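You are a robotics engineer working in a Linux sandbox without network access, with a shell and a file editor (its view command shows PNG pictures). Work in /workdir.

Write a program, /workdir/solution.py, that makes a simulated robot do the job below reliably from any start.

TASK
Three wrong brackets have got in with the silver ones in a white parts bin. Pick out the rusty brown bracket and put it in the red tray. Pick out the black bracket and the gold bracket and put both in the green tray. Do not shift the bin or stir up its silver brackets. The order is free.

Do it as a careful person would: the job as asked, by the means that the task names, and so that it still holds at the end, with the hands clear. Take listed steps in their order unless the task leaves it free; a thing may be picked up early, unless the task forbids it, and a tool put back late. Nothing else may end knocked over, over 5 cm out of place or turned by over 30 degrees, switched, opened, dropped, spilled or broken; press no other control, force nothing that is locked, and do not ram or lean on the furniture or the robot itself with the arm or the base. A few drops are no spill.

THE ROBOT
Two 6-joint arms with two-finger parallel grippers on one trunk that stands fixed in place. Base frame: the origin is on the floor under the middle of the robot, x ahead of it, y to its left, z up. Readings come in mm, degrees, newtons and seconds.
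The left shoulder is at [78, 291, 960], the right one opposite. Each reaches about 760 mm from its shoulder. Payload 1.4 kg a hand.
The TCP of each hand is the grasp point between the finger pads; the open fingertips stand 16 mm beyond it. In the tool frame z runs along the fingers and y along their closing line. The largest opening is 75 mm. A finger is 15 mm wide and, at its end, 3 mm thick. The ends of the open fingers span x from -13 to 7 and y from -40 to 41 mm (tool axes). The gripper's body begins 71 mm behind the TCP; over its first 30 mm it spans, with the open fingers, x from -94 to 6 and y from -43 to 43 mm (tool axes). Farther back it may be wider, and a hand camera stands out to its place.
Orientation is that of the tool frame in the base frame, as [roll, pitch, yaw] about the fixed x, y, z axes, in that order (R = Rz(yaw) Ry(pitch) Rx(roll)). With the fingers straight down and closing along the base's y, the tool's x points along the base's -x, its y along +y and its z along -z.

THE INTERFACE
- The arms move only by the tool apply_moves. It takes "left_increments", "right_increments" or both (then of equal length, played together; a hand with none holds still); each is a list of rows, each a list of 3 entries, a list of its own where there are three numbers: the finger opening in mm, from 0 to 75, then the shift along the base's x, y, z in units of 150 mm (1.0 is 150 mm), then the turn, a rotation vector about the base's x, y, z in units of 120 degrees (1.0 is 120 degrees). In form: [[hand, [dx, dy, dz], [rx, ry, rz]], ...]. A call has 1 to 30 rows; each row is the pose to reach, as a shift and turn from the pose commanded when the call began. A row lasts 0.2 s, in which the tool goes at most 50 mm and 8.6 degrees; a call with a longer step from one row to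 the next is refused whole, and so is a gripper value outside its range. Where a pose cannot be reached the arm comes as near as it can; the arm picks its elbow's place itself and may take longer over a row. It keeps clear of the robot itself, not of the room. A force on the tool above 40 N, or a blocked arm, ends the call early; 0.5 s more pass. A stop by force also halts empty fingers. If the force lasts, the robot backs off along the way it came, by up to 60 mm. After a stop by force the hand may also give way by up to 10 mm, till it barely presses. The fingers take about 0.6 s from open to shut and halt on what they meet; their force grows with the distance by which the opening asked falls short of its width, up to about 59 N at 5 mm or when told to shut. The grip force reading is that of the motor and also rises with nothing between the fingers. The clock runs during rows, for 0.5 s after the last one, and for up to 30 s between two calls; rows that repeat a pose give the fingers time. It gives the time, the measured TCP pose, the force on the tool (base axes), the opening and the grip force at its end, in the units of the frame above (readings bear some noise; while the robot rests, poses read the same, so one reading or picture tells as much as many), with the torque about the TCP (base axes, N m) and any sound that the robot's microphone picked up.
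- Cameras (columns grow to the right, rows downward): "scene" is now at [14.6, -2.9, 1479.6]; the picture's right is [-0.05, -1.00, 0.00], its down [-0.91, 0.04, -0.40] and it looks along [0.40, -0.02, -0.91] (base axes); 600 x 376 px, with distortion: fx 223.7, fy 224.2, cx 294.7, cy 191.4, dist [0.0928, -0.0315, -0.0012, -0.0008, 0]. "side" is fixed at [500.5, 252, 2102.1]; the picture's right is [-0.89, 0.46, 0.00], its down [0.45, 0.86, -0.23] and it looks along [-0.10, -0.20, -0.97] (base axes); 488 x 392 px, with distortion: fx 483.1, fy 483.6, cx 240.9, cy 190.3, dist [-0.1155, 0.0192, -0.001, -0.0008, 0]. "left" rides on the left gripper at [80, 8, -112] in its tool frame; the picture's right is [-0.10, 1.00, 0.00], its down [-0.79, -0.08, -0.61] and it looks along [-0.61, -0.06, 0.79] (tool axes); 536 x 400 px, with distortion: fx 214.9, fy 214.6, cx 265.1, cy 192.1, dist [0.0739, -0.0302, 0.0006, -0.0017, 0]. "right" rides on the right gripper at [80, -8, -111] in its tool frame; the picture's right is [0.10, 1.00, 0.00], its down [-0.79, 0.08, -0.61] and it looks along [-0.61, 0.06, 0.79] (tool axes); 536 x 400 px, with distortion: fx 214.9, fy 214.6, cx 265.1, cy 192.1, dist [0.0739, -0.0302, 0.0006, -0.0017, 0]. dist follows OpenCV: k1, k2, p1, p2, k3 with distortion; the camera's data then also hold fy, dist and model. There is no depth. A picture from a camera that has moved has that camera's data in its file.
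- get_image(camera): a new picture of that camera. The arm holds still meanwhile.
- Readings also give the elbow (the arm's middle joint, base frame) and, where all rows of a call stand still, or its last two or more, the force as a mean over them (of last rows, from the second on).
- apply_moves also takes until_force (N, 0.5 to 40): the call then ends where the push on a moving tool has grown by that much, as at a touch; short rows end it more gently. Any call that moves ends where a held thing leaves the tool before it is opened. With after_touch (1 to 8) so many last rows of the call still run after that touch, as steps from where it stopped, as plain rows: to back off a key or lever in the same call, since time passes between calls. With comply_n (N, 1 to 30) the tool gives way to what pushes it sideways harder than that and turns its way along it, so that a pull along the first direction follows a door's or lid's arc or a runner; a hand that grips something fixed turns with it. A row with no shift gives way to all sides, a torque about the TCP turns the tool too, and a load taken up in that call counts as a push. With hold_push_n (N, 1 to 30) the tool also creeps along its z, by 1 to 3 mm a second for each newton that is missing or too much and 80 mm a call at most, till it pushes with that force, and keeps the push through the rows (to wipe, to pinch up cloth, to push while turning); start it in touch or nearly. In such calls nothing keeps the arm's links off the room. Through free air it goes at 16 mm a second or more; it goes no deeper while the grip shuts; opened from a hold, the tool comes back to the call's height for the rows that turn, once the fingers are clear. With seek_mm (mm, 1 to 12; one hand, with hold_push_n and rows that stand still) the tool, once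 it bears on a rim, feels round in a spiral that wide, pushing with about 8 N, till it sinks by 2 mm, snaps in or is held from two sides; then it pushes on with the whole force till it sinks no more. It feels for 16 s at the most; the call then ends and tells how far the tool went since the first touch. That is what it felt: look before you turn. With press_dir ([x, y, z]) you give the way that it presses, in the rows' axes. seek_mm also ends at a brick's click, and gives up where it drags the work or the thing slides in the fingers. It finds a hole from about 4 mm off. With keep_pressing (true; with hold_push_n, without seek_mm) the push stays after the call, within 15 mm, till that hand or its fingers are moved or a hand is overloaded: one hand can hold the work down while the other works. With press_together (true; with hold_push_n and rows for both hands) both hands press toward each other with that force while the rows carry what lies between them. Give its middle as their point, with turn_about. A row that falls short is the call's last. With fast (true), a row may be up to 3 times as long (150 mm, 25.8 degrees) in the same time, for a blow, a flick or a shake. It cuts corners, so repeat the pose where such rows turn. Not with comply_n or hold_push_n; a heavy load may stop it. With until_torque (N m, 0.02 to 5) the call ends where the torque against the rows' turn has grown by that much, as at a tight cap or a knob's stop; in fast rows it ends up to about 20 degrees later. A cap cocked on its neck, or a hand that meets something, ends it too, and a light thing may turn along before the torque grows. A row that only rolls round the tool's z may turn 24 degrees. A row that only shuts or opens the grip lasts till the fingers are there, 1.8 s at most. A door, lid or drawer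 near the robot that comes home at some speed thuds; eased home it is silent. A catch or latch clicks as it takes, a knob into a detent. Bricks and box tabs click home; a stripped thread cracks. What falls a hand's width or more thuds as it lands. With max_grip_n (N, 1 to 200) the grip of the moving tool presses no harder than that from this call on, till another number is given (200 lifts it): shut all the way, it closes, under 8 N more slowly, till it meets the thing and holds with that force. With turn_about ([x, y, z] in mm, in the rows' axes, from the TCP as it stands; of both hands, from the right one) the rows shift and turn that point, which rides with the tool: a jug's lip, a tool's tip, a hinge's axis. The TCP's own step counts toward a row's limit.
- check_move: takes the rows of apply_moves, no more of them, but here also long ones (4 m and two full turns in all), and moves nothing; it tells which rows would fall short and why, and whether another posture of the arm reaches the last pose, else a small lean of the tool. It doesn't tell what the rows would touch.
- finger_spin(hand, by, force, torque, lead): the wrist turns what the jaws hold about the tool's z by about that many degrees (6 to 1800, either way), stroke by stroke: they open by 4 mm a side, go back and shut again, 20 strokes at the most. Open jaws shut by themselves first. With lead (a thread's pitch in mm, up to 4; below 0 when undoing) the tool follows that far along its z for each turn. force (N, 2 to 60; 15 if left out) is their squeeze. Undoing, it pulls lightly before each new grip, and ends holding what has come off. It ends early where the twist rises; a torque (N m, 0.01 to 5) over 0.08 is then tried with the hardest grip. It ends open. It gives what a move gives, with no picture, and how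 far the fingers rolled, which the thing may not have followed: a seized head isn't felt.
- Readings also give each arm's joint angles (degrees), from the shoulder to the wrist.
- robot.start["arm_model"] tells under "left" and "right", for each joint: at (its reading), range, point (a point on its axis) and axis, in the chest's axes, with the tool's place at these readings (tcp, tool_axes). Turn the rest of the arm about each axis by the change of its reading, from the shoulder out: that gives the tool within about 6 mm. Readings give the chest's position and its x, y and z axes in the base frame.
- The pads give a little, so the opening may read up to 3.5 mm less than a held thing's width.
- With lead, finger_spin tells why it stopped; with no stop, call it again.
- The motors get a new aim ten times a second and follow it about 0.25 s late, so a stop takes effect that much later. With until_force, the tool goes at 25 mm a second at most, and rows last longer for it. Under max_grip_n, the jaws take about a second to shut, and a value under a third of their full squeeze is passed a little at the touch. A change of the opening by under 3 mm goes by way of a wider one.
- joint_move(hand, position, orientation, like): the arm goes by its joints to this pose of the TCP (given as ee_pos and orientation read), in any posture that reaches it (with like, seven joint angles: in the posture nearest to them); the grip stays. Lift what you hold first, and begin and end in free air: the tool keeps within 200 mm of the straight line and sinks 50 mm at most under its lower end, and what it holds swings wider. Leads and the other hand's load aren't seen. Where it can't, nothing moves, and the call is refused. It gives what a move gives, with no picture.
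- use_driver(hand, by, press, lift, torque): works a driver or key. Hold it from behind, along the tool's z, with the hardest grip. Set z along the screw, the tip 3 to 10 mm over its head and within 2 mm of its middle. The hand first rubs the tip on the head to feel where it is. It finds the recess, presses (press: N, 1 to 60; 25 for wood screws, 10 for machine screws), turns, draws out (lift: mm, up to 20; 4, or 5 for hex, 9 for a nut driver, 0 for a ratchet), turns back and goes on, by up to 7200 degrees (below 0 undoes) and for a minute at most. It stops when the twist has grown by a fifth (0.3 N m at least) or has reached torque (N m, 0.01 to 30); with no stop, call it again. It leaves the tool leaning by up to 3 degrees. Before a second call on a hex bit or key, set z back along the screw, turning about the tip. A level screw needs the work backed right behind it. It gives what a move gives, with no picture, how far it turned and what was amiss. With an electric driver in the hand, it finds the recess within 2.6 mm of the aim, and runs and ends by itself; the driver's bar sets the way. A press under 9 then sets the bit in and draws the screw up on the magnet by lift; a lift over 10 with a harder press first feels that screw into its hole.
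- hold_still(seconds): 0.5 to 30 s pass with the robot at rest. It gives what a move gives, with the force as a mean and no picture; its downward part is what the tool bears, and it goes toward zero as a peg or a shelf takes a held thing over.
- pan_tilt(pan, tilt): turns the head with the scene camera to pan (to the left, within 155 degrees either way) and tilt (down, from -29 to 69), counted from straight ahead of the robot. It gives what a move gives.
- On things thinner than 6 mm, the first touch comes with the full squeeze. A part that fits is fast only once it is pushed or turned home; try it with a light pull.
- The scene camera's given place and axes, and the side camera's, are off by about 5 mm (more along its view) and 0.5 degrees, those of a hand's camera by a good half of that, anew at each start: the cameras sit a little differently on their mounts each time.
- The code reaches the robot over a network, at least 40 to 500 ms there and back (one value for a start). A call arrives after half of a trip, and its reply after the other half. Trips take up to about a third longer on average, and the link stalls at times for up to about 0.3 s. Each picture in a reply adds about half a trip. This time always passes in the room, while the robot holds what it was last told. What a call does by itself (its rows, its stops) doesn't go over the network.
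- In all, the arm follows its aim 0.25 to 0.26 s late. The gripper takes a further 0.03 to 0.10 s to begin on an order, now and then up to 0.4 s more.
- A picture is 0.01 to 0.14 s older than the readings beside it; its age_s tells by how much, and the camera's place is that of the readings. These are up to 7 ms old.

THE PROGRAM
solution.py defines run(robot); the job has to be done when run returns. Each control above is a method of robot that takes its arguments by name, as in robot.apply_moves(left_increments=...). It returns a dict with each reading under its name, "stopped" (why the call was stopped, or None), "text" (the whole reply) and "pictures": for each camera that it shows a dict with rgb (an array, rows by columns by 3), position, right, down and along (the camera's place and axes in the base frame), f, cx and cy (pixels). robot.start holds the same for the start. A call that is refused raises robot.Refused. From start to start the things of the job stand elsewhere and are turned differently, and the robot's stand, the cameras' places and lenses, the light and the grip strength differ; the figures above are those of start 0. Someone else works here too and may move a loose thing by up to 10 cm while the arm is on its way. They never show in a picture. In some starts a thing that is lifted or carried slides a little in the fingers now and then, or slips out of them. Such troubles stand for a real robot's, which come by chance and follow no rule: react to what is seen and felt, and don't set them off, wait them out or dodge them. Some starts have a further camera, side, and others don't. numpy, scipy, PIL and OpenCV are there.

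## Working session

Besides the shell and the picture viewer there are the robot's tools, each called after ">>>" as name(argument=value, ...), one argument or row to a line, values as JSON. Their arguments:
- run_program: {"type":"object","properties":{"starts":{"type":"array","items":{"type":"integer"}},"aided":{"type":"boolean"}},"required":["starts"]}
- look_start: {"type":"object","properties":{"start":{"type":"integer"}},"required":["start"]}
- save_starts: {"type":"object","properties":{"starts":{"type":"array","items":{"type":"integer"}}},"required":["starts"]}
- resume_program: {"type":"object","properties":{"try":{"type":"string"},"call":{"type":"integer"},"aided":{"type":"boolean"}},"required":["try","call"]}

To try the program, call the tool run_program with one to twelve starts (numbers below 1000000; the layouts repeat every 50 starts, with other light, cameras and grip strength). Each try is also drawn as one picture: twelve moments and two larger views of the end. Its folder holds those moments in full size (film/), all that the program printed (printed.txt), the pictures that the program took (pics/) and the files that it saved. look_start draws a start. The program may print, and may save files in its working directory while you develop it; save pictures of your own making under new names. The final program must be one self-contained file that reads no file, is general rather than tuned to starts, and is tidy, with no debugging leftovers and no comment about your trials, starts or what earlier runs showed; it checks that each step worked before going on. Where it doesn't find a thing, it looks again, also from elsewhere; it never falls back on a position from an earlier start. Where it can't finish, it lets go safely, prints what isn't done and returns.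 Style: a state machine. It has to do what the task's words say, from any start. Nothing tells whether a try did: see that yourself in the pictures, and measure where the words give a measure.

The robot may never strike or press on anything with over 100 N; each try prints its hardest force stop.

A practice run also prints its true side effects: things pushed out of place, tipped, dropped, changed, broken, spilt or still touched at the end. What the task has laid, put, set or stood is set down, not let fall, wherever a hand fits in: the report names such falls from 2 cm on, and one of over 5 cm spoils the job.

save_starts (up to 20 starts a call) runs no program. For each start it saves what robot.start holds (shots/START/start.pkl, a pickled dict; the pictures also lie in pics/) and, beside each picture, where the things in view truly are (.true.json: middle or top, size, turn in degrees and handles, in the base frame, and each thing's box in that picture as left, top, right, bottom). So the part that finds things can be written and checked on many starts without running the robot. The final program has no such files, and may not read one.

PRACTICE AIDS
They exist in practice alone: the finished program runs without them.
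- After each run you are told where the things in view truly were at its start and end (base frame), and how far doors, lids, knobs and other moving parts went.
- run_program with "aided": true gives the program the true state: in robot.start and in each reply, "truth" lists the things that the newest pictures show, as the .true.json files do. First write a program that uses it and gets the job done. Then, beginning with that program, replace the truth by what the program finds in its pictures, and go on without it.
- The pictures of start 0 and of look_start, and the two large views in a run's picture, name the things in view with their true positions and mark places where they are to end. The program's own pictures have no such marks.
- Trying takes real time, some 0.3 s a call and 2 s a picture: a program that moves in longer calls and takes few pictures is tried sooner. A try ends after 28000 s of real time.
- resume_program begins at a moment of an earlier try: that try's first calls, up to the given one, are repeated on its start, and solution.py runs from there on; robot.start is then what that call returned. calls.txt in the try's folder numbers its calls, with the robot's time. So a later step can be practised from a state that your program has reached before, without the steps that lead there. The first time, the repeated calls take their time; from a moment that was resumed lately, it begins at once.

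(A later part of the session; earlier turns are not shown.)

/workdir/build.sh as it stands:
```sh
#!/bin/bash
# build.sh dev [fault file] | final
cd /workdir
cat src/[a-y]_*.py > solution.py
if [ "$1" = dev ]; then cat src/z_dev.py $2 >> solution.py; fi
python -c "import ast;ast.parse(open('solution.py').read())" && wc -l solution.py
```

```bash
cd /workdir; cat src/h_job.py src/z_dev.py; cat dev/fault_slip.py
```

```text
# ------------------------------------------------------------------------------------- the job

NEAR, FAR = (130, 150, 175, 200, 230), (260, 300)      # distances from which a hand camera looks
OVER, HOVER = 34.0, 11.0      # stops above a grip: over the walls, and with the fingertips over the bracket
ATTEMPTS, BLOCKS = 8, 8       # limits to the tries at one bracket, and to stopped moves in all


@dataclass(eq=False)
class Bracket:
    """What is known of one of the wrong brackets."""
    colour: str
    tray: str
    ground: str = "bin"             # what it was last known to be in or on
    pose: np.ndarray = None         # in the frame of that ground
    laid: bool = False              # set down in its tray, or past being taken up there again
    seen_after: int = None          # how many picks had been made when it was last seen in its tray
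    attempts: int = 0
    failed_arm: Arm = None


class Job:
    """The state machine: each state is a method that returns the next one, or None at the end."""

    def __init__(self, robot):
        self.robot = robot
        self.arms = [Arm(robot, side) for side in ("left", "right")]
        self.arm = None                     # the arm at work; the other one is parked
        self.front = robot.start["head pan, tilt"][0]       # direction of the work from the robot
        self.places = {}                    # poses of the bin and the trays
        self.measured = set()               # those of them that the arm at work has measured
        self.mistaken = []                  # points where a container was sought in vain
        self.brackets = [Bracket(colour, tray) for colour, tray in DESTINATION.items()]
        self.bracket = self.grip = self.release = None      # the work in hand
        self.surveys = self.picks = self.blocks = 0

    def run(self):
        state = self.survey
        while state is not None:
            try:
                state = state()
            except Slipped:
                state = self.recover
            except (Blocked, self.robot.Refused):
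                self.blocks += 1
                state = self.back_off if self.blocks < BLOCKS else self.give_up if self.blocks < BLOCKS + 2 else None
        for bracket in self.brackets:
            if bracket.seen_after is None:
                print(f"Not done: the {bracket.colour} bracket was not seen in the {bracket.tray} tray.")

    # States

    def survey(self):
        """Find roughly where the bin and the trays stand."""
        self.surveys += 1
        for view in self.overviews():
            for name in [name for name in SHAPES if name not in self.places]:
                spotted = spot_bins(view, self.spot(0, 0), 350) if name == "bin" else spot_trays(view, name)
                for frame in reversed(spotted):
                    if all(length(frame[:3, 3] - point) > 30 for point in self.mistaken):
                        self.places[name] = frame
            if "bin" in self.places:
                self.front = heading(self.places["bin"][:3, 3])
            if len(self.places) == len(SHAPES):
                return self.choose
        self.mistaken.clear()
        return self.choose

    def choose(self):
        """Take on the next bracket, with the arm that is best placed for it."""
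        if len(self.places) < len(SHAPES) and self.surveys < 4:
            return self.survey
        waiting = [bracket for bracket in self.brackets if bracket.seen_after != self.picks and bracket.attempts < ATTEMPTS
                   and {"bin", bracket.tray, bracket.ground} <= {"table", *self.places}]
        if not waiting:
            return self.finish
        self.bracket = bracket = min(waiting, key=lambda bracket: bracket.laid)
        bracket.attempts += 1
        ends = np.array([self.whereabouts(bracket)[:2, 3], self.places[bracket.tray][:2, 3]])
        self.use(min(self.arms, key=lambda arm: (arm is bracket.failed_arm, length(ends - arm.points[0, :2]).max())))
        return self.scout

    def scout(self):
        """Let the arm's own camera measure the bin, and the tray that is to take the bracket."""
        self.rise()
        self.arm.set_opening(23)
        arm, bracket = self.arm, self.bracket
        if (arm.aligned or self.visit("bin", FAR)) and (bracket.laid or bracket.tray in self.measured
                                                        or self.visit(bracket.tray)):
            return self.locate
        bracket.failed_arm = arm
        return self.choose

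    def locate(self):
        """Look for the bracket where it was last known to be, then ever farther from there."""
        bracket = self.bracket
        for name, frame in self.hiding_places():
            for view in self.views(name, frame):
                company = [other for other in self.brackets if other is bracket or other.ground == name]
                if bracket in self.spot_brackets(view, name, frame, company):
                    return self.choose if bracket.laid else self.approach
            if name not in ("table", *self.places):
                return self.choose
        bracket.failed_arm, bracket.seen_after = self.arm, None
        bracket.attempts += 2
        return self.choose

    def approach(self):
        """Bring the open fingers over the bracket, and see that it still lies as planned."""
        arm, bracket = self.arm, self.bracket
        walled = bracket.ground in SHAPES
        for _ in range(4):
            planned = self.whereabouts(bracket)
            self.grip = plan_grip(arm, planned, self.places, self.neighbours(), (23, 19) if walled else (31, 23, 19))
            if self.grip is None or self.plan_release() is None:
                bracket.laid = bracket.ground == bracket.tray
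                bracket.failed_arm = arm
                break
            arm.set_opening(self.grip.opening)
            self.travel(raised(planned @ self.grip.relative, OVER))
            view, before = arm.look(), bracket.pose
            if not self.measure(view, bracket.ground):
                break
            if length(self.whereabouts(bracket)[:3, 3] - planned[:3, 3]) > 10:
                continue
            self.spot_brackets(view, bracket.ground, pose((*planned[:2, 3], TABLE_Z)), [bracket])
            # From this low a wall may hide one end of the bracket.
            change = inverse(before) @ bracket.pose
            if abs(change[0, 3]) < (10 if walled else 3) and length(change[1:3, 3]) < 2.5 and abs(change[0, 0]) > 0.88:
                bracket.pose = before if walled else bracket.pose
                return self.grasp
        return self.choose

    def grasp(self):
        """Lower the fingers round the bracket and close them."""
        arm, bracket, grip = self.arm, self.bracket, self.grip
        goal = bracket.pose @ grip.relative
        if not (self.steer(bracket.ground, goal, HOVER, (3, 1.4, 4)) and self.steer(bracket.ground, goal, 0, (4, 2.5, 2))):
            return self.choose
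        arm.set_opening(0)
        if not grip.width - 5.5 < arm.width < grip.width + 3:
            arm.set_opening(grip.opening)
            return self.choose
        arm.load = inverse(grip.relative)
        self.picks += 1
        return self.deliver

    def deliver(self):
        """Carry the bracket to just above a free spot in its tray."""
        bracket, trusted = self.bracket, False
        for _ in range(3):
            tray = self.places[bracket.tray]
            self.release = self.plan_release()
            if self.release is None:
                bracket.failed_arm = self.arm
                break
            self.travel(raised(tray @ self.release, OVER))
            if self.steer(bracket.tray, self.release, OVER, (3, 3, 5)) or trusted:
                return self.set_down
            if not self.visit(bracket.tray, FAR):
                break
            trusted = length(self.places[bracket.tray][:3, 3] - tray[:3, 3]) < 10
        return self.put_back

    def set_down(self):
        """Lower the bracket to the tray's floor and let it go."""
        arm, bracket = self.arm, self.bracket
        tray = self.places[bracket.tray]
        arm.move(tray @ self.release, pace=8, learn=False)
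        if self.measure(arm.look(), bracket.tray) and length(self.places[bracket.tray][:2, 3] - tray[:2, 3]) > 12:
            return self.deliver
        bracket.ground, bracket.pose, bracket.laid = bracket.tray, self.release @ arm.load, True
        self.let_go()
        return self.locate

    def put_back(self):
        """Lay the bracket down where it was taken from."""
        bracket = self.bracket
        goal = bracket.pose @ self.grip.relative
        self.travel(raised(self.frame(bracket.ground) @ goal, OVER))
        self.steer(bracket.ground, goal, OVER, (3, 2, 5))
        self.arm.move(raised(self.frame(bracket.ground) @ goal, 2), pace=8, learn=False)
        self.let_go()
        return self.choose

    def recover(self):
        """Note where the bracket slipped out of the fingers, so that the search begins there."""
        self.bracket.ground, self.bracket.pose = "table", self.arm.pose @ self.arm.load
        self.let_go()
        return self.choose

    def back_off(self):
        """Lift the hand clear after a move was stopped."""
        if self.arm is None:
            return self.choose
        self.rise()
        return self.choose if self.arm.load is None else self.deliver if self.blocks % 2 else self.put_back

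    def give_up(self):
        """Lower a held bracket straight down to whatever lies below it, and let it go there."""
        arm = self.arm
        if arm is not None and arm.load is not None:
            below = [rim_level(name) - SHAPES[name].depth for name, frame in self.places.items()
                     if (np.abs((inverse(frame) @ arm.pose)[:2, 3]) < SHAPES[name].outer).all()]
            with contextlib.suppress(Blocked):
                arm.move(raised(arm.pose, max([TABLE_Z] + below) + 2 - lowest(arm.pose, arm.extent())), pace=8, learn=False)
            self.let_go()
        return self.finish

    def finish(self):
        """Take both hands clear."""
        self.use(None)

    # What is where

    def frame(self, ground):
        return self.places[ground] if ground in SHAPES else np.eye(4)

    def whereabouts(self, bracket):
        return self.frame(bracket.ground) @ (np.eye(4) if bracket.pose is None else bracket.pose)

    def neighbours(self):
        """Points of the other brackets, as far as they have been seen."""
        known = [other for other in self.brackets if other is not self.bracket and other.pose is not None
                 and other.ground in (*self.places, "table")]
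        return np.reshape([carry(self.whereabouts(other), BRACKET_POINTS) for other in known], (-1, 3))

    def spot(self, ahead, aside):
        """A point of the table, counted from where the bin may be expected."""
        return carry(turn("z", self.front), [[450 + ahead, aside, TABLE_Z]])[0]

    def hiding_places(self):
        """The containers and some patches of table, in order of distance from where the bracket last was."""
        last = pose((*self.whereabouts(self.bracket)[:2, 3], TABLE_Z))
        places = [(length(frame[:2, 3] - last[:2, 3]) - 60, name, frame) for name, frame in self.places.items()]
        places += [(0, "table", last)] + [(120, "table", last @ turn("z", yaw) @ pose((110, 0, 0)) @ turn("z", -yaw))
                                          for yaw in range(0, 360, 60)]
        return [(name, frame) for _, name, frame in sorted(places, key=lambda place: place[0])]

    def spot_brackets(self, view, name, patch, sought):
        """Seek brackets in a view of a container or a patch of table; gives those that were found."""
        frame = self.places.get(name, patch)
        ground, found = Ground(view, name, frame, self.places), []
        for bracket in sought:
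            seen = ground.find(bracket.colour)
            if seen is not None:
                bracket.ground, bracket.pose = name, inverse(self.frame(name)) @ frame @ seen
                bracket.laid &= name == bracket.tray
                bracket.seen_after = self.picks if bracket.laid else None
                found.append(bracket)
        return found

    def plan_release(self):
        bracket = self.bracket
        shared = sum(other.tray == bracket.tray for other in self.brackets) > 1
        return plan_release(self.arm, self.grip, self.whereabouts(bracket), bracket.tray, self.places,
                            self.neighbours(), (-26, -21, 21, 26) if shared else (0,))

    # Moves

    def use(self, chosen):
        """Set one arm to work, or none, and park the rest high and to their own sides."""
        if chosen is not self.arm:
            self.measured.clear()
        if self.arm is not None:
            self.rise()
        for arm in self.arms:
            bearing = arm.bearing(self.spot(0, 0)) + (50 if arm.side == "left" else -50)
            rest = pose((*arm.points[0, :2], TABLE_Z + 240)) @ turn("z", bearing) @ pose((220, 0, 0)) @ DOWN
            if arm is not chosen and length(arm.pose[:3, 3] - rest[:3, 3]) > 25:
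                arm.move(rest)
        self.arm = chosen

    def rise(self):
        """Lift the hand straight up to the travel level."""
        missing = CLEAR_Z - lowest(self.arm.pose, self.arm.extent())
        if missing > 4:
            self.arm.move(raised(self.arm.pose, missing), pace=15)

    def travel(self, target):
        """Go to a pose by way of the travel level."""
        self.rise()
        self.arm.move(raised(target, max(CLEAR_Z - lowest(target, self.arm.extent()), 0)), target)

    def steer(self, ground, goal, height, tolerance):
        """Bring the tool to a height over a goal, checking by camera; tolerance is along, across and up."""
        for _ in range(4):
            self.arm.move(raised(self.frame(ground) @ goal, height), pace=8)
            if ground in SHAPES and not self.measure(self.arm.look(), ground):
                return False
            error = difference(self.arm.pose, raised(self.frame(ground) @ goal, height))[:3]
            error = np.abs(error @ turn("z", heading(self.arm.pose[:3, 1]) - 90)[:3, :3])
            if (error < tolerance).all():
                return True
            if error.max() > 12:
                return False
        return False

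    def let_go(self):
        self.arm.load = None
        self.arm.set_opening(self.grip.opening)

    # Looks

    def overviews(self):
        """Views of the whole work place: from the head, then from the hands."""
        for pan in (0, 0, 45, -45):
            self.use(None)
            self.robot.pan_tilt(pan=self.front + pan, tilt=57.0)
            yield View(self.robot.get_image(camera="scene")["pictures"]["scene"])
        for ahead, aside in itertools.product((0, 130), (270, -270, 0)):
            spot = self.spot(ahead, aside)
            self.use(min(self.arms, key=lambda arm: length(spot[:2] - arm.points[0, :2])))
            view = self.look("table", pose(spot), FAR, ())
            if view is not None:
                yield view

    def look(self, name, frame, distances, earlier):
        """Take the hand camera over a container or a patch of table; gives its view, or None."""
        arm = self.arm
        target = plan_look(arm, name, frame, distances, earlier, self.places)
        if target is None:
            return None
        self.travel(target)
        view = arm.look()
        if arm.load is None and len(arm.finger_views) < 3:
            arm.calibrate(view)
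        return arm.dress(view)

    def views(self, name, patch=None, distances=NEAR):
        """Views of a container, which is measured in each, or of a patch of table, from different sides."""
        eyes, shown = [], False
        for attempt in range(3 if name in SHAPES else 1):
            frame = self.places.get(name, patch)
            view = self.look(name, frame, FAR if eyes and not shown else distances, eyes)
            if view is None:
                return
            eyes.append(view.eye)
            if self.measure(view, name):
                shown = True
                if length(self.places.get(name, patch)[:3, 3] - frame[:3, 3]) < 45:
                    yield view
        if not shown and self.arm.load is None:
            self.mistaken.append(self.places.pop(name)[:3, 3])

    def visit(self, name, distances=NEAR):
        return next(self.views(name, None, distances), None) is not None

    def measure(self, view, name):
        """Update a container's place, and the arm's offsets, from a hand camera's view."""
        if name in SHAPES:
            frame = measure_container(view, name, self.places[name], 1.0 if self.arm.aligned else 5.0)
            if frame is None:
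                return False
            self.places[name] = self.arm.align(frame, rim_level(name))
            self.arm.dress(view)
            self.measured.add(name)
        return True


def run(robot):
    Job(robot).run()


# ================================================================= development harness
import pickle, traceback, time
np.set_printoptions(precision=1, suppress=True, linewidth=200, floatmode="fixed")
LOG, TRUTH, JOB = [], {}, []
OUT = open("trace.txt", "w")


def say(*a):
    print(*a, file=OUT, flush=True)


class Proxy:
    def __init__(self, robot):
        self.robot, self.start, self.Refused = robot, robot.start, robot.Refused
        LOG.append(dict(call="start", r=self.start)); self.note(self.start)

    def note(self, r):
        for t in r.get("truth") or []:
            if t["name"] != "steel bracket" and t["centre"][0] < 900: TRUTH[t["name"]] = t

    def __getattr__(self, name):
        def call(**kw):
            if FAULT: kw = FAULT(self, name, kw) or kw
            try:
                r = getattr(self.robot, name)(**kw)
            except self.Refused as e:
                say("  !! refused", name, e); print("refused", name, e); raise
            LOG.append(dict(call=name, kw=kw, r=r)); self.note(r)
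            if r.get("stopped") or any("reach" in k for k in r):
                say("  !!", len(LOG) - 1, name, r.get("stopped"), [(k, r[k]) for k in r if "reach" in k], r["text"][:1200] if r.get("stopped") else ""); print("!!", len(LOG) - 1, str(r.get("stopped"))[:90])
            for k in r:
                if "sound" in k: say("  sound", len(LOG) - 1, r[k])
            return r
        return call


STATES = []
def _wrap_state(name):
    f = getattr(Job, name)
    def g(self):
        clock = [e["r"]["clock"] for e in LOG if "clock" in e["r"]][-1]
        say(f"[{len(LOG)} t={clock}] {name} {self.bracket and self.bracket.colour} {self.arm and self.arm.side} w={self.arm and self.arm.width}")
        STATES.append(name)
        return f(self)
    setattr(Job, name, g)


for _n in ("survey", "choose", "scout", "locate", "approach", "grasp", "deliver", "set_down", "put_back", "recover", "back_off", "give_up", "finish"):
    _wrap_state(_n)

_measure = Job.measure
def _m(self, view, name):
    before = self.places.get(name)
    ok = _measure(self, view, name)
    LOG[-1].setdefault("seen", []).append(dict(name=name if name in SHAPES else None, ok=ok, side=self.arm.side, view_pose=view.pose.copy(), frame=self.places.get(name), covered=np.packbits(view.covered),
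        mount=self.arm.mount, tool=self.arm.pose, offset=self.arm.offset.copy(), width=self.arm.width, colour=self.bracket.colour, load=self.arm.load, truth=dict(TRUTH), places=dict(self.places), before=before))
    if ok and before is not None:
        q = fit_container(view, name, self.places[name], 1, False)[1]
        LOG[-1]["seen"][-1]["q"] = q
        say(f"    {len(LOG)-1} {name} q={q:.2f} moved", difference(self.places[name], before)[[0, 1, 5]], "offset", self.arm.offset, "tool", self.arm.pose[:3, 3])
    elif not ok: say(f"    {len(LOG)-1} {name} NOT MEASURED")
    return ok
Job.measure = _m

_matches = Ground.matches
def _mt(self, colour):
    found = list(_matches(self, colour))
    say(f"      {colour} in {self.name}:", [(round(float(m[0])), round(float(m[1]), 2), m[2][:3, 3].round(1).tolist(), round(heading(m[2][:3, 0])), round(float(m[2][2, 2]), 1)) for m in found if m[1] > 0.05])
    LOG[-1].setdefault("found", []).append((colour, self.name, found))
    return found
Ground.matches = _mt

_ground = Ground.__init__
def _g(self, view, name, frame, places):
    LOG[-1]["ground"] = (name, frame, dict(places))
    _ground(self, view, name, frame, places)
Ground.__init__ = _g

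_move = Arm.move
def _mv(self, *targets, **kw):
    _move(self, *targets, **kw)
    say(f"      {len(LOG)-1} move {self.side} to", targets[-1][:3, 3], "err", difference(self.pose, targets[-1]), "trail", (self.command - self.joints).round(2).tolist())
Arm.move = _mv

_steer = Job.steer
def _st(self, ground, goal, height, tol):
    ok = _steer(self, ground, goal, height, tol)
    say("    steer", ground, height, ok, difference(self.arm.pose, raised(self.frame(ground) @ goal, height)))
    return ok
Job.steer = _st


def run(robot):
    try:
        job = Job(Proxy(robot)); JOB.append(job); job.run()
    except Exception:
        print(traceback.format_exc()[-900:]); say(traceback.format_exc())
    print(len(LOG), "calls;", {n: STATES.count(n) for n in ("survey", "approach", "grasp", "deliver", "put_back", "recover", "back_off") if STATES.count(n)})
    pickle.dump(LOG, open("log.pkl", "wb"))


FAULT = None

# Practice only: let the bracket go at a random moment of its first carry, to exercise the search.
import random
_rng = random.Random(0)
_DONE = set()
def FAULT(proxy, name, kw):
    job = JOB[0] if JOB else None
    if not job or name != "apply_moves" or not job.arm or job.arm.load is None or STATES[-1] != "deliver": return
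    if not _DONE: _rng.seed(int(proxy.start["left_ee_pos"][0] * 10 + proxy.start["right_ee_pos"][1] * 1000)); _DONE.add("seeded")
    key = job.bracket.colour
    (side, rows), = kw.items()
    if key in _DONE: return
    lifting = max(abs(rows[-1][1][0]), abs(rows[-1][1][1])) < 0.1
    if lifting and _rng.random() < 0.75: return
    _DONE.add(key)
    k = _rng.randrange(2, len(rows) - 2) if lifting else _rng.randrange(3, len(rows) - 4)
    say("  FAULT drop", key, "row", k, "of", len(rows), "lifting" if lifting else "")
    rows = rows[:k] + [[20.0] + rows[k - 1][1:]] * 3 + [[0.0] + rows[k - 1][1:]] * 3
    r = proxy.robot.apply_moves(**{side: rows}); LOG.append(dict(call=name, kw=kw, r=r))
    arm = job.arm; arm.read(r); arm.command = arm.solve(stepped(arm.forward(arm.command)[0], np.r_[np.array(rows[-1][1]) * 150, np.array(rows[-1][2]) * 120]), arm.joints)[0]
    raise Slipped
```

```bash
cd /workdir; ./build.sh dev; ls runs; cat dev/sum.py
```

```text
1341 solution.py
004_start0
005_start0
006_start0
007_start0
008_start0
009_start0
009_start7
010_start1
010_start12
010_start15
010_start2
010_start3
010_start39
010_start5
010_start8
011_start2
011_start28
012_start10
012_start28
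012_start37
012_start39
012_start44
012_start5
013_start11
013_start13
013_start14
013_start16
013_start17
013_start18
013_start19
013_start20
013_start4
013_start6
013_start7
013_start9
014_start21
014_start22
014_start23
014_start24
import sys,glob,re
import numpy as np
for run in sys.argv[1:]:
  for d in sorted(glob.glob(f'/workdir/runs/{int(run):03d}_start*'),key=lambda p:int(p.split('start')[1])):
    T=open(d+'/trace.txt').read()
    q={n:[float(x) for x in re.findall(rf'\d+ {n} q=([\d.]+)',T)] for n in ('bin','red','green')}
    fits={}
    for c,g,l in re.findall(r'(\w+) in (\w+): (\[.*\])',T):
        l=eval(l); ok=[m for m in l if m[1]>.25]
        fits.setdefault(c[0]+g[0].upper(),[]).append(max(ok)[1] if ok else max([m[1] for m in l]+[0]))
    mv=[float(np.hypot(float(a),float(b))) for a,b in re.findall(r'moved \[\s*(-?[\d.]+)\s+(-?[\d.]+)',T)]
    print(d.split('/')[-1],'q',{k[0]:min(v) for k,v in q.items() if v},'fit',' '.join(f'{k}{min(v):.2f}' for k,v in fits.items()),'w',re.findall(r'(?:deliver|set_down) \w+ \w+ w=([\d.]+)',T),'maxmove',round(max(mv)),'NM',T.count('NOT MEAS'),'steerF',len(re.findall(r'steer \w+ [\d.]+ False',T)),'!!',T.count('!!'),'snd',T.count('sound'))
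```

>>> run_program(
  starts=[71,73,75,76,77,79,80,81,82,83,84,85],
)

```text
start 71: the program ran to its end; ended at 186 s after 78 calls; force stops 0; side effects: none; picture: runs/015_start71/film.png
truly, at the start (base frame, mm): black bracket middle [426.0, 20.0, 824.0], turned 0.0 degrees; pass tray middle [359.0, 172.0, 794.0], turned -30.0 degrees; yellow zinc bracket middle [426.0, -7.0, 824.0], turned 0.0 degrees; rusty bracket middle [426.0, 47.0, 824.0], turned 0.0 degrees; reject tray middle [432.0, -196.0, 794.0], turned -37.0 degrees; steel bracket middle [474.0, 57.0, 824.0], turned -179.0 degrees; steel bracket middle [478.0, 41.0, 824.0], turned 177.0 degrees; white parts bin middle [450.0, 20.0, 813.0], turned -90.0 degrees; steel bracket middle [467.0, 12.0, 824.0], turned 117.0 degrees; steel bracket middle [475.0, 12.0, 827.0], turned 165.0 degrees; steel bracket middle [485.0, 26.0, 826.0], turned -93.0 degrees; steel bracket middle [472.0, 1.0, 829.0], turned 153.0 degrees; steel bracket middle [473.0, -2.0, 829.0], turned 153.0 degrees; steel bracket middle [492.0, 3.0, 831.0], turned 85.0 degrees; steel bracket middle [474.0, -19.0, 826.0], turned -13.0 degrees; steel bracket middle [621.0, 274.0, 784.0], turned -26.0 degrees
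truly, at the end (base frame, mm): black bracket middle [343.0, 182.0, 788.0], turned -24.0 degrees; pass tray middle [359.0, 172.0, 794.0], turned -30.0 degrees; yellow zinc bracket middle [379.0, 160.0, 788.0], turned -25.0 degrees; rusty bracket middle [433.0, -196.0, 788.0], turned 15.0 degrees; reject tray middle [432.0, -196.0, 794.0], turned -37.0 degrees; steel bracket middle [474.0, 57.0, 824.0], turned -179.0 degrees; steel bracket middle [621.0, 340.0, 783.0], turned 8.0 degrees; steel bracket middle [478.0, 41.0, 824.0], turned 177.0 degrees; steel bracket middle [621.0, 274.0, 784.0], turned -26.0 degrees; steel bracket middle [474.0, -19.0, 826.0], turned -13.0 degrees; white parts bin middle [450.0, 20.0, 813.0], turned -90.0 degrees; steel bracket middle [485.0, 26.0, 826.0], turned -93.0 degrees; steel bracket middle [467.0, 12.0, 824.0], turned 118.0 degrees; steel bracket middle [475.0, 12.0, 827.0], turned 165.0 degrees; steel bracket middle [473.0, -2.0, 829.0], turned 153.0 degrees; steel bracket middle [472.0, 1.0, 829.0], turned 153.0 degrees
truly, parts that move: lamp button slides from 0 (shut) to 2 (open) mm: -0 at the start, -0 to -0 on the way, -0 at the end
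79 calls; {'survey': 1, 'approach': 3, 'grasp': 3, 'deliver': 3}

start 73: the program ran to its end; ended at 173 s after 78 calls; force stops 0; side effects: none; picture: runs/015_start73/film.png
truly, at the start (base frame, mm): black bracket middle [426.0, 20.0, 824.0], turned 0.0 degrees; pass tray middle [397.0, 228.0, 794.0], turned -6.0 degrees; yellow zinc bracket middle [426.0, -7.0, 824.0], turned 0.0 degrees; rusty bracket middle [426.0, 47.0, 824.0], turned 0.0 degrees; reject tray middle [434.0, -147.0, 794.0], turned -172.0 degrees; steel bracket middle [474.0, 57.0, 824.0], turned -179.0 degrees; steel bracket middle [478.0, 41.0, 824.0], turned 177.0 degrees; white parts bin middle [450.0, 20.0, 813.0], turned -90.0 degrees; steel bracket middle [467.0, 12.0, 824.0], turned 117.0 degrees; steel bracket middle [475.0, 12.0, 827.0], turned 165.0 degrees; steel bracket middle [485.0, 26.0, 826.0], turned -93.0 degrees; steel bracket middle [472.0, 1.0, 829.0], turned 153.0 degrees; steel bracket middle [473.0, -2.0, 829.0], turned 153.0 degrees; steel bracket middle [492.0, 3.0, 831.0], turned 85.0 degrees; steel bracket middle [474.0, -19.0, 826.0], turned -13.0 degrees; steel bracket middle [477.0, -18.0, 824.0], turned -11.0 degrees
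truly, at the end (base frame, mm): black bracket middle [377.0, 229.0, 788.0], turned -12.0 degrees; pass tray middle [397.0, 228.0, 794.0], turned -6.0 degrees; yellow zinc bracket middle [415.0, 226.0, 788.0], turned -11.0 degrees; rusty bracket middle [433.0, -146.0, 788.0], turned 24.0 degrees; reject tray middle [434.0, -147.0, 794.0], turned -172.0 degrees; steel bracket middle [474.0, 57.0, 824.0], turned -179.0 degrees; steel bracket middle [474.0, -19.0, 826.0], turned -13.0 degrees; steel bracket middle [477.0, -18.0, 824.0], turned -11.0 degrees; lamp button middle [646.0, -426.0, 802.0], slid to -0.0 (shut 0.0, open 2.0); steel bracket middle [473.0, -2.0, 829.0], turned 153.0 degrees; steel bracket middle [472.0, 1.0, 829.0], turned 153.0 degrees; steel bracket middle [478.0, 41.0, 824.0], turned 177.0 degrees; steel bracket middle [621.0, 340.0, 783.0], turned 8.0 degrees; steel bracket middle [467.0, 12.0, 824.0], turned 118.0 degrees; steel bracket middle [621.0, 274.0, 784.0], turned -26.0 degrees; steel bracket middle [492.0, 3.0, 831.0], turned 86.0 degrees
truly, parts that move: lamp button slides from 0 (shut) to 2 (open) mm: -0 at the start, -0 to -0 on the way, -0 at the end
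79 calls; {'survey': 1, 'approach': 3, 'grasp': 3, 'deliver': 3}

start 75: the program ran to its end; ended at 211 s after 80 calls; force stops 0; side effects: none; picture: runs/015_start75/film.png
truly, at the start (base frame, mm): black bracket middle [426.0, 20.0, 824.0], turned 0.0 degrees; pass tray middle [355.0, 175.0, 794.0], turned 18.0 degrees; yellow zinc bracket middle [426.0, -7.0, 824.0], turned 0.0 degrees; rusty bracket middle [426.0, 47.0, 824.0], turned 0.0 degrees; reject tray middle [504.0, -188.0, 794.0], turned -56.0 degrees; steel bracket middle [474.0, -19.0, 826.0], turned -13.0 degrees; steel bracket middle [477.0, -18.0, 824.0], turned -11.0 degrees; steel bracket middle [473.0, -2.0, 829.0], turned 153.0 degrees; steel bracket middle [472.0, 1.0, 829.0], turned 153.0 degrees; steel bracket middle [467.0, 12.0, 824.0], turned 117.0 degrees; steel bracket middle [475.0, 12.0, 827.0], turned 165.0 degrees; steel bracket middle [492.0, 3.0, 831.0], turned 85.0 degrees; white parts bin middle [450.0, 20.0, 813.0], turned -90.0 degrees; steel bracket middle [485.0, 26.0, 826.0], turned -93.0 degrees; steel bracket middle [478.0, 41.0, 824.0], turned 177.0 degrees; steel bracket middle [474.0, 57.0, 824.0], turned -179.0 degrees
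truly, at the end (base frame, mm): black bracket middle [340.0, 170.0, 788.0], turned 2.0 degrees; pass tray middle [355.0, 175.0, 794.0], turned 18.0 degrees; yellow zinc bracket middle [376.0, 181.0, 788.0], turned 8.0 degrees; rusty bracket middle [507.0, -188.0, 788.0], turned 14.0 degrees; reject tray middle [504.0, -188.0, 794.0], turned -56.0 degrees; steel bracket middle [474.0, 57.0, 824.0], turned -179.0 degrees; steel bracket middle [478.0, 41.0, 824.0], turned 177.0 degrees; steel bracket middle [474.0, -19.0, 826.0], turned -13.0 degrees; steel bracket middle [477.0, -18.0, 824.0], turned -11.0 degrees; steel bracket middle [621.0, 340.0, 783.0], turned 8.0 degrees; lamp button middle [646.0, -426.0, 802.0], slid to -0.0 (shut 0.0, open 2.0); white parts bin middle [450.0, 20.0, 813.0], turned -90.0 degrees; steel bracket middle [473.0, -2.0, 829.0], turned 153.0 degrees; steel bracket middle [621.0, 274.0, 784.0], turned -26.0 degrees; steel bracket middle [485.0, 26.0, 826.0], turned -93.0 degrees; steel bracket middle [472.0, 1.0, 829.0], turned 153.0 degrees
truly, parts that move: lamp button slides from 0 (shut) to 2 (open) mm: -0 at the start, -0 to -0 on the way, -0 at the end
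81 calls; {'survey': 1, 'approach': 3, 'grasp': 3, 'deliver': 3}

start 76: the program ran to its end; ended at 179 s after 82 calls; force stops 0; side effects: none; picture: runs/015_start76/film.png
truly, at the start (base frame, mm): black bracket middle [426.0, 70.0, 824.0], turned 0.0 degrees; pass tray middle [406.0, 311.0, 794.0], turned 53.0 degrees; yellow zinc bracket middle [426.0, 43.0, 824.0], turned 0.0 degrees; rusty bracket middle [426.0, 97.0, 824.0], turned 0.0 degrees; reject tray middle [360.0, -89.0, 794.0], turned -164.0 degrees; steel bracket middle [474.0, 107.0, 824.0], turned -179.0 degrees; steel bracket middle [478.0, 91.0, 824.0], turned 177.0 degrees; steel bracket middle [474.0, 31.0, 826.0], turned -13.0 degrees; steel bracket middle [473.0, 48.0, 829.0], turned 153.0 degrees; steel bracket middle [472.0, 51.0, 829.0], turned 153.0 degrees; steel bracket middle [477.0, 32.0, 824.0], turned -11.0 degrees; steel bracket middle [485.0, 76.0, 826.0], turned -93.0 degrees; white parts bin middle [450.0, 70.0, 813.0], turned -90.0 degrees; steel bracket middle [467.0, 62.0, 824.0], turned 117.0 degrees; steel bracket middle [475.0, 62.0, 827.0], turned 165.0 degrees; steel bracket middle [492.0, 53.0, 831.0], turned 85.0 degrees
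truly, at the end (base frame, mm): black bracket middle [421.0, 327.0, 788.0], turned 49.0 degrees; pass tray middle [406.0, 311.0, 794.0], turned 53.0 degrees; yellow zinc bracket middle [393.0, 297.0, 788.0], turned 32.0 degrees; rusty bracket middle [359.0, -89.0, 788.0], turned -49.0 degrees; reject tray middle [360.0, -89.0, 794.0], turned -164.0 degrees; steel bracket middle [474.0, 107.0, 824.0], turned -179.0 degrees; steel bracket middle [478.0, 91.0, 824.0], turned 177.0 degrees; white parts bin middle [450.0, 70.0, 813.0], turned -90.0 degrees; steel bracket middle [485.0, 76.0, 826.0], turned -93.0 degrees; steel bracket middle [467.0, 62.0, 824.0], turned 118.0 degrees; steel bracket middle [475.0, 62.0, 827.0], turned 165.0 degrees; steel bracket middle [472.0, 51.0, 829.0], turned 153.0 degrees; steel bracket middle [621.0, 390.0, 783.0], turned 8.0 degrees; steel bracket middle [473.0, 48.0, 829.0], turned 153.0 degrees; steel bracket middle [621.0, 324.0, 784.0], turned -26.0 degrees; steel bracket middle [492.0, 53.0, 831.0], turned 86.0 degrees
83 calls; {'survey': 1, 'approach': 3, 'grasp': 3, 'deliver': 3}

start 77: the program ran to its end; ended at 202 s after 85 calls; force stops 0; side effects: none; picture: runs/015_start77/film.png
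truly, at the start (base frame, mm): black bracket middle [476.0, 70.0, 824.0], turned 0.0 degrees; pass tray middle [413.0, 273.0, 794.0], turned -130.0 degrees; yellow zinc bracket middle [476.0, 43.0, 824.0], turned 0.0 degrees; rusty bracket middle [476.0, 97.0, 824.0], turned 0.0 degrees; reject tray middle [459.0, -188.0, 794.0], turned -166.0 degrees; steel bracket middle [524.0, 107.0, 824.0], turned -179.0 degrees; white parts bin middle [500.0, 70.0, 813.0], turned -90.0 degrees; steel bracket middle [528.0, 91.0, 824.0], turned 177.0 degrees; steel bracket middle [517.0, 62.0, 824.0], turned 117.0 degrees; steel bracket middle [525.0, 62.0, 827.0], turned 165.0 degrees; steel bracket middle [522.0, 51.0, 829.0], turned 153.0 degrees; steel bracket middle [523.0, 48.0, 829.0], turned 153.0 degrees; steel bracket middle [535.0, 76.0, 826.0], turned -93.0 degrees; steel bracket middle [524.0, 31.0, 826.0], turned -13.0 degrees; steel bracket middle [542.0, 53.0, 831.0], turned 85.0 degrees
truly, at the end (base frame, mm): black bracket middle [427.0, 290.0, 789.0], turned 46.0 degrees; pass tray middle [413.0, 273.0, 794.0], turned -130.0 degrees; yellow zinc bracket middle [400.0, 258.0, 788.0], turned 27.0 degrees; rusty bracket middle [446.0, -190.0, 788.0], turned 19.0 degrees; reject tray middle [459.0, -188.0, 794.0], turned -166.0 degrees; steel bracket middle [524.0, 107.0, 824.0], turned -179.0 degrees; steel bracket middle [528.0, 91.0, 824.0], turned 177.0 degrees; white parts bin middle [500.0, 70.0, 813.0], turned -90.0 degrees; steel bracket middle [535.0, 76.0, 826.0], turned -93.0 degrees; steel bracket middle [517.0, 62.0, 824.0], turned 118.0 degrees; steel bracket middle [525.0, 62.0, 827.0], turned 165.0 degrees; steel bracket middle [522.0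, 51.0, 829.0], turned 153.0 degrees; steel bracket middle [523.0, 48.0, 829.0], turned 153.0 degrees
truly, parts that move: lamp button slides from 0 (shut) to 2 (open) mm: -0 at the start, -0 to -0 on the way, -0 at the end
86 calls; {'survey': 1, 'approach': 3, 'grasp': 3, 'deliver': 3}

start 79: the program ran to its end; ended at 198 s after 79 calls; force stops 0; side effects: none; picture: runs/015_start79/film.png
truly, at the start (base frame, mm): black bracket middle [426.0, 20.0, 824.0], turned 0.0 degrees; pass tray middle [478.0, 270.0, 794.0], turned 98.0 degrees; yellow zinc bracket middle [426.0, -7.0, 824.0], turned 0.0 degrees; rusty bracket middle [426.0, 47.0, 824.0], turned 0.0 degrees; reject tray middle [392.0, -160.0, 794.0], turned 70.0 degrees; steel bracket middle [474.0, 57.0, 824.0], turned -179.0 degrees; steel bracket middle [478.0, 41.0, 824.0], turned 177.0 degrees; white parts bin middle [450.0, 20.0, 813.0], turned -90.0 degrees; steel bracket middle [467.0, 12.0, 824.0], turned 117.0 degrees; steel bracket middle [475.0, 12.0, 827.0], turned 165.0 degrees; steel bracket middle [485.0, 26.0, 826.0], turned -93.0 degrees; steel bracket middle [473.0, -2.0, 829.0], turned 153.0 degrees; steel bracket middle [492.0, 3.0, 831.0], turned 85.0 degrees; steel bracket middle [474.0, -19.0, 826.0], turned -13.0 degrees; steel bracket middle [477.0, -18.0, 824.0], turned -11.0 degrees; steel bracket middle [621.0, 274.0, 784.0], turned -26.0 degrees
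truly, at the end (base frame, mm): black bracket middle [475.0, 291.0, 788.0], turned 14.0 degrees; pass tray middle [478.0, 270.0, 794.0], turned 98.0 degrees; yellow zinc bracket middle [483.0, 249.0, 788.0], turned 6.0 degrees; rusty bracket middle [392.0, -161.0, 788.0], turned 23.0 degrees; reject tray middle [392.0, -160.0, 794.0], turned 70.0 degrees; steel bracket middle [474.0, 57.0, 824.0], turned -179.0 degrees; steel bracket middle [621.0, 340.0, 783.0], turned 8.0 degrees; steel bracket middle [474.0, -19.0, 826.0], turned -13.0 degrees; steel bracket middle [478.0, 41.0, 824.0], turned 177.0 degrees; steel bracket middle [477.0, -18.0, 824.0], turned -11.0 degrees; steel bracket middle [621.0, 274.0, 784.0], turned -26.0 degrees; steel bracket middle [473.0, -2.0, 829.0], turned 153.0 degrees; steel bracket middle [472.0, 0.0, 829.0], turned 153.0 degrees; white parts bin middle [450.0, 20.0, 813.0], turned -90.0 degrees; steel bracket middle [485.0, 26.0, 826.0], turned -93.0 degrees; steel bracket middle [467.0, 11.0, 824.0], turned 118.0 degrees
truly, parts that move: right cupboard left door turns from 0 (shut) to 100 (open) degrees: 0 at the start, 0 to 0 on the way, 0 at the end; lamp button slides from 0 (shut) to 2 (open) mm: -0 at the start, -0 to -0 on the way, -0 at the end
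80 calls; {'survey': 1, 'approach': 3, 'grasp': 3, 'deliver': 3}

start 80: the program ran to its end; ended at 176 s after 78 calls; force stops 0; side effects: none; picture: runs/015_start80/film.png
truly, at the start (base frame, mm): black bracket middle [426.0, 20.0, 824.0], turned 0.0 degrees; pass tray middle [386.0, 165.0, 794.0], turned -67.0 degrees; yellow zinc bracket middle [426.0, -7.0, 824.0], turned 0.0 degrees; rusty bracket middle [426.0, 47.0, 824.0], turned 0.0 degrees; reject tray middle [393.0, -242.0, 794.0], turned 100.0 degrees; steel bracket middle [474.0, 57.0, 824.0], turned -179.0 degrees; steel bracket middle [478.0, 41.0, 824.0], turned 177.0 degrees; steel bracket middle [467.0, 12.0, 824.0], turned 117.0 degrees; white parts bin middle [450.0, 20.0, 813.0], turned -90.0 degrees; steel bracket middle [475.0, 12.0, 827.0], turned 165.0 degrees; steel bracket middle [472.0, 1.0, 829.0], turned 153.0 degrees; steel bracket middle [485.0, 26.0, 826.0], turned -93.0 degrees; steel bracket middle [473.0, -2.0, 829.0], turned 153.0 degrees; steel bracket middle [474.0, -19.0, 826.0], turned -13.0 degrees; steel bracket middle [477.0, -18.0, 824.0], turned -11.0 degrees; steel bracket middle [492.0, 3.0, 831.0], turned 85.0 degrees
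truly, at the end (base frame, mm): black bracket middle [380.0, 183.0, 788.0], turned -48.0 degrees; pass tray middle [386.0, 165.0, 794.0], turned -67.0 degrees; yellow zinc bracket middle [393.0, 142.0, 788.0], turned -57.0 degrees; rusty bracket middle [396.0, -241.0, 788.0], turned 12.0 degrees; reject tray middle [393.0, -242.0, 794.0], turned 100.0 degrees; steel bracket middle [474.0, 57.0, 824.0], turned -179.0 degrees; steel bracket middle [474.0, -19.0, 826.0], turned -13.0 degrees; steel bracket middle [477.0, -18.0, 824.0], turned -11.0 degrees; steel bracket middle [621.0, 340.0, 783.0], turned 8.0 degrees; steel bracket middle [478.0, 41.0, 824.0], turned 177.0 degrees; steel bracket middle [621.0, 274.0, 784.0], turned -26.0 degrees; steel bracket middle [473.0, -2.0, 829.0], turned 153.0 degrees; steel bracket middle [472.0, 1.0, 829.0], turned 153.0 degrees; white parts bin middle [450.0, 20.0, 813.0], turned -90.0 degrees; steel bracket middle [485.0, 26.0, 826.0], turned -93.0 degrees; steel bracket middle [467.0, 12.0, 824.0], turned 118.0 degrees
truly, parts that move: lamp button slides from 0 (shut) to 2 (open) mm: -0 at the start, -0 to -0 on the way, -0 at the end
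79 calls; {'survey': 1, 'approach': 3, 'grasp': 3, 'deliver': 3}

start 81: the program ran to its end; ended at 185 s after 87 calls; force stops 0; side effects: none; picture: runs/015_start81/film.png
truly, at the start (base frame, mm): black bracket middle [426.0, 20.0, 824.0], turned 0.0 degrees; pass tray middle [512.0, 217.0, 794.0], turned -52.0 degrees; yellow zinc bracket middle [426.0, -7.0, 824.0], turned 0.0 degrees; rusty bracket middle [426.0, 47.0, 824.0], turned 0.0 degrees; reject tray middle [380.0, -209.0, 794.0], turned -64.0 degrees; steel bracket middle [474.0, -19.0, 826.0], turned -13.0 degrees; steel bracket middle [474.0, 57.0, 824.0], turned -179.0 degrees; steel bracket middle [467.0, 12.0, 824.0], turned 117.0 degrees; steel bracket middle [475.0, 12.0, 827.0], turned 165.0 degrees; steel bracket middle [478.0, 41.0, 824.0], turned 177.0 degrees; steel bracket middle [492.0, 3.0, 831.0], turned 85.0 degrees; white parts bin middle [450.0, 20.0, 813.0], turned -90.0 degrees; steel bracket middle [485.0, 26.0, 826.0], turned -93.0 degrees; steel bracket middle [621.0, 274.0, 784.0], turned -26.0 degrees; steel bracket middle [621.0, 340.0, 783.0], turned 8.0 degrees; steel bracket middle [675.0, 200.0, 784.0], turned -85.0 degrees
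truly, at the end (base frame, mm): black bracket middle [500.0, 232.0, 788.0], turned -37.0 degrees; pass tray middle [512.0, 217.0, 794.0], turned -52.0 degrees; yellow zinc bracket middle [526.0, 199.0, 788.0], turned -41.0 degrees; rusty bracket middle [382.0, -208.0, 788.0], turned 16.0 degrees; reject tray middle [380.0, -209.0, 794.0], turned -64.0 degrees; steel bracket middle [474.0, 57.0, 824.0], turned -179.0 degrees; steel bracket middle [621.0, 340.0, 783.0], turned 8.0 degrees; steel bracket middle [478.0, 41.0, 824.0], turned 177.0 degrees; steel bracket middle [621.0, 274.0, 784.0], turned -26.0 degrees; steel bracket middle [474.0, -19.0, 826.0], turned -13.0 degrees; steel bracket middle [473.0, -2.0, 829.0], turned 153.0 degrees; white parts bin middle [450.0, 20.0, 813.0], turned -90.0 degrees; steel bracket middle [485.0, 26.0, 826.0], turned -93.0 degrees; steel bracket middle [472.0, 0.0, 829.0], turned 153.0 degrees; steel bracket middle [467.0, 11.0, 824.0], turned 118.0 degrees; steel bracket middle [475.0, 12.0, 827.0], turned 165.0 degrees
truly, parts that move: lamp button slides from 0 (shut) to 2 (open) mm: -0 at the start, -0 to -0 on the way, -0 at the end
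88 calls; {'survey': 1, 'approach': 3, 'grasp': 3, 'deliver': 3}

start 82: the program ran to its end; ended at 191 s after 80 calls; force stops 0; side effects: none; picture: runs/015_start82/film.png
truly, at the start (base frame, mm): black bracket middle [426.0, -30.0, 824.0], turned 0.0 degrees; pass tray middle [507.0, 190.0, 794.0], turned 115.0 degrees; yellow zinc bracket middle [426.0, -57.0, 824.0], turned 0.0 degrees; rusty bracket middle [426.0, -3.0, 824.0], turned 0.0 degrees; reject tray middle [370.0, -204.0, 794.0], turned 108.0 degrees; steel bracket middle [474.0, 7.0, 824.0], turned -179.0 degrees; steel bracket middle [474.0, -69.0, 826.0], turned -13.0 degrees; steel bracket middle [473.0, -52.0, 829.0], turned 153.0 degrees; steel bracket middle [472.0, -49.0, 829.0], turned 153.0 degrees; white parts bin middle [450.0, -30.0, 813.0], turned -90.0 degrees; steel bracket middle [478.0, -9.0, 824.0], turned 177.0 degrees; steel bracket middle [467.0, -38.0, 824.0], turned 117.0 degrees; steel bracket middle [475.0, -38.0, 827.0], turned 165.0 degrees; steel bracket middle [485.0, -24.0, 826.0], turned -93.0 degrees; steel bracket middle [492.0, -47.0, 831.0], turned 85.0 degrees; steel bracket middle [621.0, 224.0, 784.0], turned -26.0 degrees
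truly, at the end (base frame, mm): black bracket middle [499.0, 207.0, 788.0], turned -41.0 degrees; pass tray middle [507.0, 190.0, 794.0], turned 115.0 degrees; yellow zinc bracket middle [517.0, 172.0, 788.0], turned 15.0 degrees; rusty bracket middle [371.0, -204.0, 788.0], turned 15.0 degrees; reject tray middle [370.0, -204.0, 794.0], turned 108.0 degrees; steel bracket middle [474.0, -69.0, 826.0], turned -13.0 degrees; steel bracket middle [473.0, -52.0, 829.0], turned 153.0 degrees; steel bracket middle [472.0, -49.0, 829.0], turned 153.0 degrees; steel bracket middle [621.0, 290.0, 783.0], turned 8.0 degrees; steel bracket middle [467.0, -38.0, 824.0], turned 118.0 degrees; steel bracket middle [475.0, -38.0, 827.0], turned 165.0 degrees; steel bracket middle [492.0, -47.0, 831.0], turned 86.0 degrees; steel bracket middle [474.0, 7.0, 824.0], turned -179.0 degrees; white parts bin middle [450.0, -30.0, 813.0], turned -90.0 degrees; steel bracket middle [621.0, 224.0, 784.0], turned -26.0 degrees; pocket tray middle [632.0, 430.0, 784.0], turned -90.0 degrees
truly, parts that move: lamp button slides from 0 (shut) to 2 (open) mm: -0 at the start, -0 to -0 on the way, -0 at the end
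81 calls; {'survey': 1, 'approach': 3, 'grasp': 3, 'deliver': 3}

start 83: the program ran to its end; ended at 206 s after 78 calls; force stops 0; side effects: none; picture: runs/015_start83/film.png
truly, at the start (base frame, mm): black bracket middle [376.0, 20.0, 824.0], turned 0.0 degrees; pass tray middle [431.0, 298.0, 794.0], turned 38.0 degrees; yellow zinc bracket middle [376.0, -7.0, 824.0], turned 0.0 degrees; rusty bracket middle [376.0, 47.0, 824.0], turned 0.0 degrees; reject tray middle [489.0, -203.0, 794.0], turned 1.0 degrees; steel bracket middle [424.0, -19.0, 826.0], turned -13.0 degrees; steel bracket middle [423.0, -2.0, 829.0], turned 153.0 degrees; steel bracket middle [422.0, 1.0, 829.0], turned 153.0 degrees; steel bracket middle [427.0, -18.0, 824.0], turned -11.0 degrees; steel bracket middle [417.0, 12.0, 824.0], turned 117.0 degrees; steel bracket middle [425.0, 12.0, 827.0], turned 165.0 degrees; white parts bin middle [400.0, 20.0, 813.0], turned -90.0 degrees; steel bracket middle [442.0, 3.0, 831.0], turned 85.0 degrees; steel bracket middle [435.0, 26.0, 826.0], turned -93.0 degrees; steel bracket middle [424.0, 57.0, 824.0], turned -179.0 degrees; steel bracket middle [428.0, 41.0, 824.0], turned 177.0 degrees
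truly, at the end (base frame, mm): black bracket middle [448.0, 312.0, 788.0], turned 31.0 degrees; pass tray middle [431.0, 298.0, 794.0], turned 38.0 degrees; yellow zinc bracket middle [417.0, 288.0, 788.0], turned 14.0 degrees; rusty bracket middle [493.0, -202.0, 788.0], turned 14.0 degrees; reject tray middle [489.0, -203.0, 794.0], turned 1.0 degrees; steel bracket middle [424.0, 57.0, 824.0], turned -179.0 degrees; steel bracket middle [571.0, 340.0, 783.0], turned 8.0 degrees; steel bracket middle [571.0, 274.0, 784.0], turned -26.0 degrees; steel bracket middle [428.0, 41.0, 824.0], turned 177.0 degrees; steel bracket middle [424.0, -19.0, 826.0], turned -13.0 degrees; steel bracket middle [427.0, -18.0, 824.0], turned -11.0 degrees; steel bracket middle [435.0, 26.0, 826.0], turned -93.0 degrees; white parts bin middle [400.0, 20.0, 813.0], turned -90.0 degrees; steel bracket middle [423.0, -2.0, 829.0], turned 153.0 degrees; pocket tray middle [582.0, 480.0, 784.0], turned -90.0 degrees; steel bracket middle [417.0, 12.0, 824.0], turned 118.0 degrees
truly, parts that move: lamp button slides from 0 (shut) to 2 (open) mm: -0 at the start, -0 to -0 on the way, -0 at the end
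79 calls; {'survey': 1, 'approach': 3, 'grasp': 3, 'deliver': 3}

start 84: the program ran to its end; ended at 228 s after 113 calls; force stops 0; side effects: none; picture: runs/015_start84/film.png
truly, at the start (base frame, mm): black bracket middle [476.0, -30.0, 824.0], turned 0.0 degrees; pass tray middle [522.0, 152.0, 794.0], turned -146.0 degrees; yellow zinc bracket middle [476.0, -57.0, 824.0], turned 0.0 degrees; rusty bracket middle [476.0, -3.0, 824.0], turned 0.0 degrees; reject tray middle [496.0, -262.0, 794.0], turned -62.0 degrees; steel bracket middle [524.0, 7.0, 824.0], turned -179.0 degrees; steel bracket middle [528.0, -9.0, 824.0], turned 177.0 degrees; white parts bin middle [500.0, -30.0, 813.0], turned -90.0 degrees; steel bracket middle [517.0, -38.0, 824.0], turned 117.0 degrees; steel bracket middle [525.0, -38.0, 827.0], turned 165.0 degrees; steel bracket middle [535.0, -24.0, 826.0], turned -93.0 degrees; steel bracket middle [522.0, -49.0, 829.0], turned 153.0 degrees; steel bracket middle [523.0, -52.0, 829.0], turned 153.0 degrees; steel bracket middle [542.0, -47.0, 831.0], turned 85.0 degrees; steel bracket middle [524.0, -69.0, 826.0], turned -13.0 degrees; steel bracket middle [671.0, 223.0, 784.0], turned -26.0 degrees
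truly, at the end (base frame, mm): black bracket middle [509.0, 137.0, 788.0], turned 6.0 degrees; pass tray middle [522.0, 152.0, 794.0], turned -146.0 degrees; yellow zinc bracket middle [538.0, 163.0, 788.0], turned -46.0 degrees; rusty bracket middle [498.0, -264.0, 788.0], turned 1.0 degrees; reject tray middle [496.0, -262.0, 794.0], turned -62.0 degrees; steel bracket middle [524.0, -69.0, 826.0], turned -13.0 degrees; steel bracket middle [523.0, -52.0, 829.0], turned 153.0 degrees; steel bracket middle [522.0, -49.0, 829.0], turned 153.0 degrees; steel bracket middle [517.0, -38.0, 824.0], turned 118.0 degrees; steel bracket middle [525.0, -38.0, 827.0], turned 165.0 degrees; steel bracket middle [542.0, -47.0, 831.0], turned 86.0 degrees; white parts bin middle [500.0, -30.0, 813.0], turned -90.0 degrees
truly, parts that move: lamp button slides from 0 (shut) to 2 (open) mm: -0 at the start, -0 to -0 on the way, -0 at the end
114 calls; {'survey': 1, 'approach': 3, 'grasp': 3, 'deliver': 4}

start 85: the program ran to its end; ended at 218 s after 80 calls; force stops 0; side effects: none; picture: runs/015_start85/film.png
truly, at the start (base frame, mm): black bracket middle [426.0, 70.0, 824.0], turned 0.0 degrees; pass tray middle [384.0, 214.0, 794.0], turned -107.0 degrees; yellow zinc bracket middle [426.0, 43.0, 824.0], turned 0.0 degrees; rusty bracket middle [426.0, 97.0, 824.0], turned 0.0 degrees; reject tray middle [428.0, -143.0, 794.0], turned 91.0 degrees; steel bracket middle [474.0, 107.0, 824.0], turned -179.0 degrees; steel bracket middle [478.0, 91.0, 824.0], turned 177.0 degrees; white parts bin middle [450.0, 70.0, 813.0], turned -90.0 degrees; steel bracket middle [467.0, 62.0, 824.0], turned 117.0 degrees; steel bracket middle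 [475.0, 62.0, 827.0], turned 165.0 degrees; steel bracket middle [472.0, 51.0, 829.0], turned 153.0 degrees; steel bracket middle [473.0, 48.0, 829.0], turned 153.0 degrees; steel bracket middle [485.0, 76.0, 826.0], turned -93.0 degrees; steel bracket middle [474.0, 31.0, 826.0], turned -13.0 degrees; steel bracket middle [492.0, 53.0, 831.0], turned 85.0 degrees; steel bracket middle [621.0, 324.0, 784.0], turned -26.0 degrees
truly, at the end (base frame, mm): black bracket middle [391.0, 234.0, 788.0], turned -11.0 degrees; pass tray middle [384.0, 214.0, 794.0], turned -107.0 degrees; yellow zinc bracket middle [377.0, 195.0, 788.0], turned -18.0 degrees; rusty bracket middle [429.0, -143.0, 788.0], turned 23.0 degrees; reject tray middle [428.0, -143.0, 794.0], turned 91.0 degrees; steel bracket middle [474.0, 107.0, 824.0], turned -179.0 degrees; steel bracket middle [478.0, 91.0, 824.0], turned 177.0 degrees; white parts bin middle [450.0, 70.0, 813.0], turned -90.0 degrees; steel bracket middle [485.0, 76.0, 826.0], turned -93.0 degrees; steel bracket middle [467.0, 62.0, 824.0], turned 118.0 degrees; steel bracket middle [475.0, 62.0, 827.0], turned 165.0 degrees; steel bracket middle [621.0, 390.0, 783.0], turned 8.0 degrees; steel bracket middle [472.0, 51.0, 829.0], turned 153.0 degrees; steel bracket middle [621.0, 324.0, 784.0], turned -26.0 degrees; steel bracket middle [473.0, 48.0, 829.0], turned 153.0 degrees; steel bracket middle [492.0, 53.0, 831.0], turned 86.0 degrees
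truly, parts that move: lamp button slides from 0 (shut) to 2 (open) mm: -0 at the start, -0 to -0 on the way, -0 at the end
81 calls; {'survey': 1, 'approach': 3, 'grasp': 3, 'deliver': 3}
```

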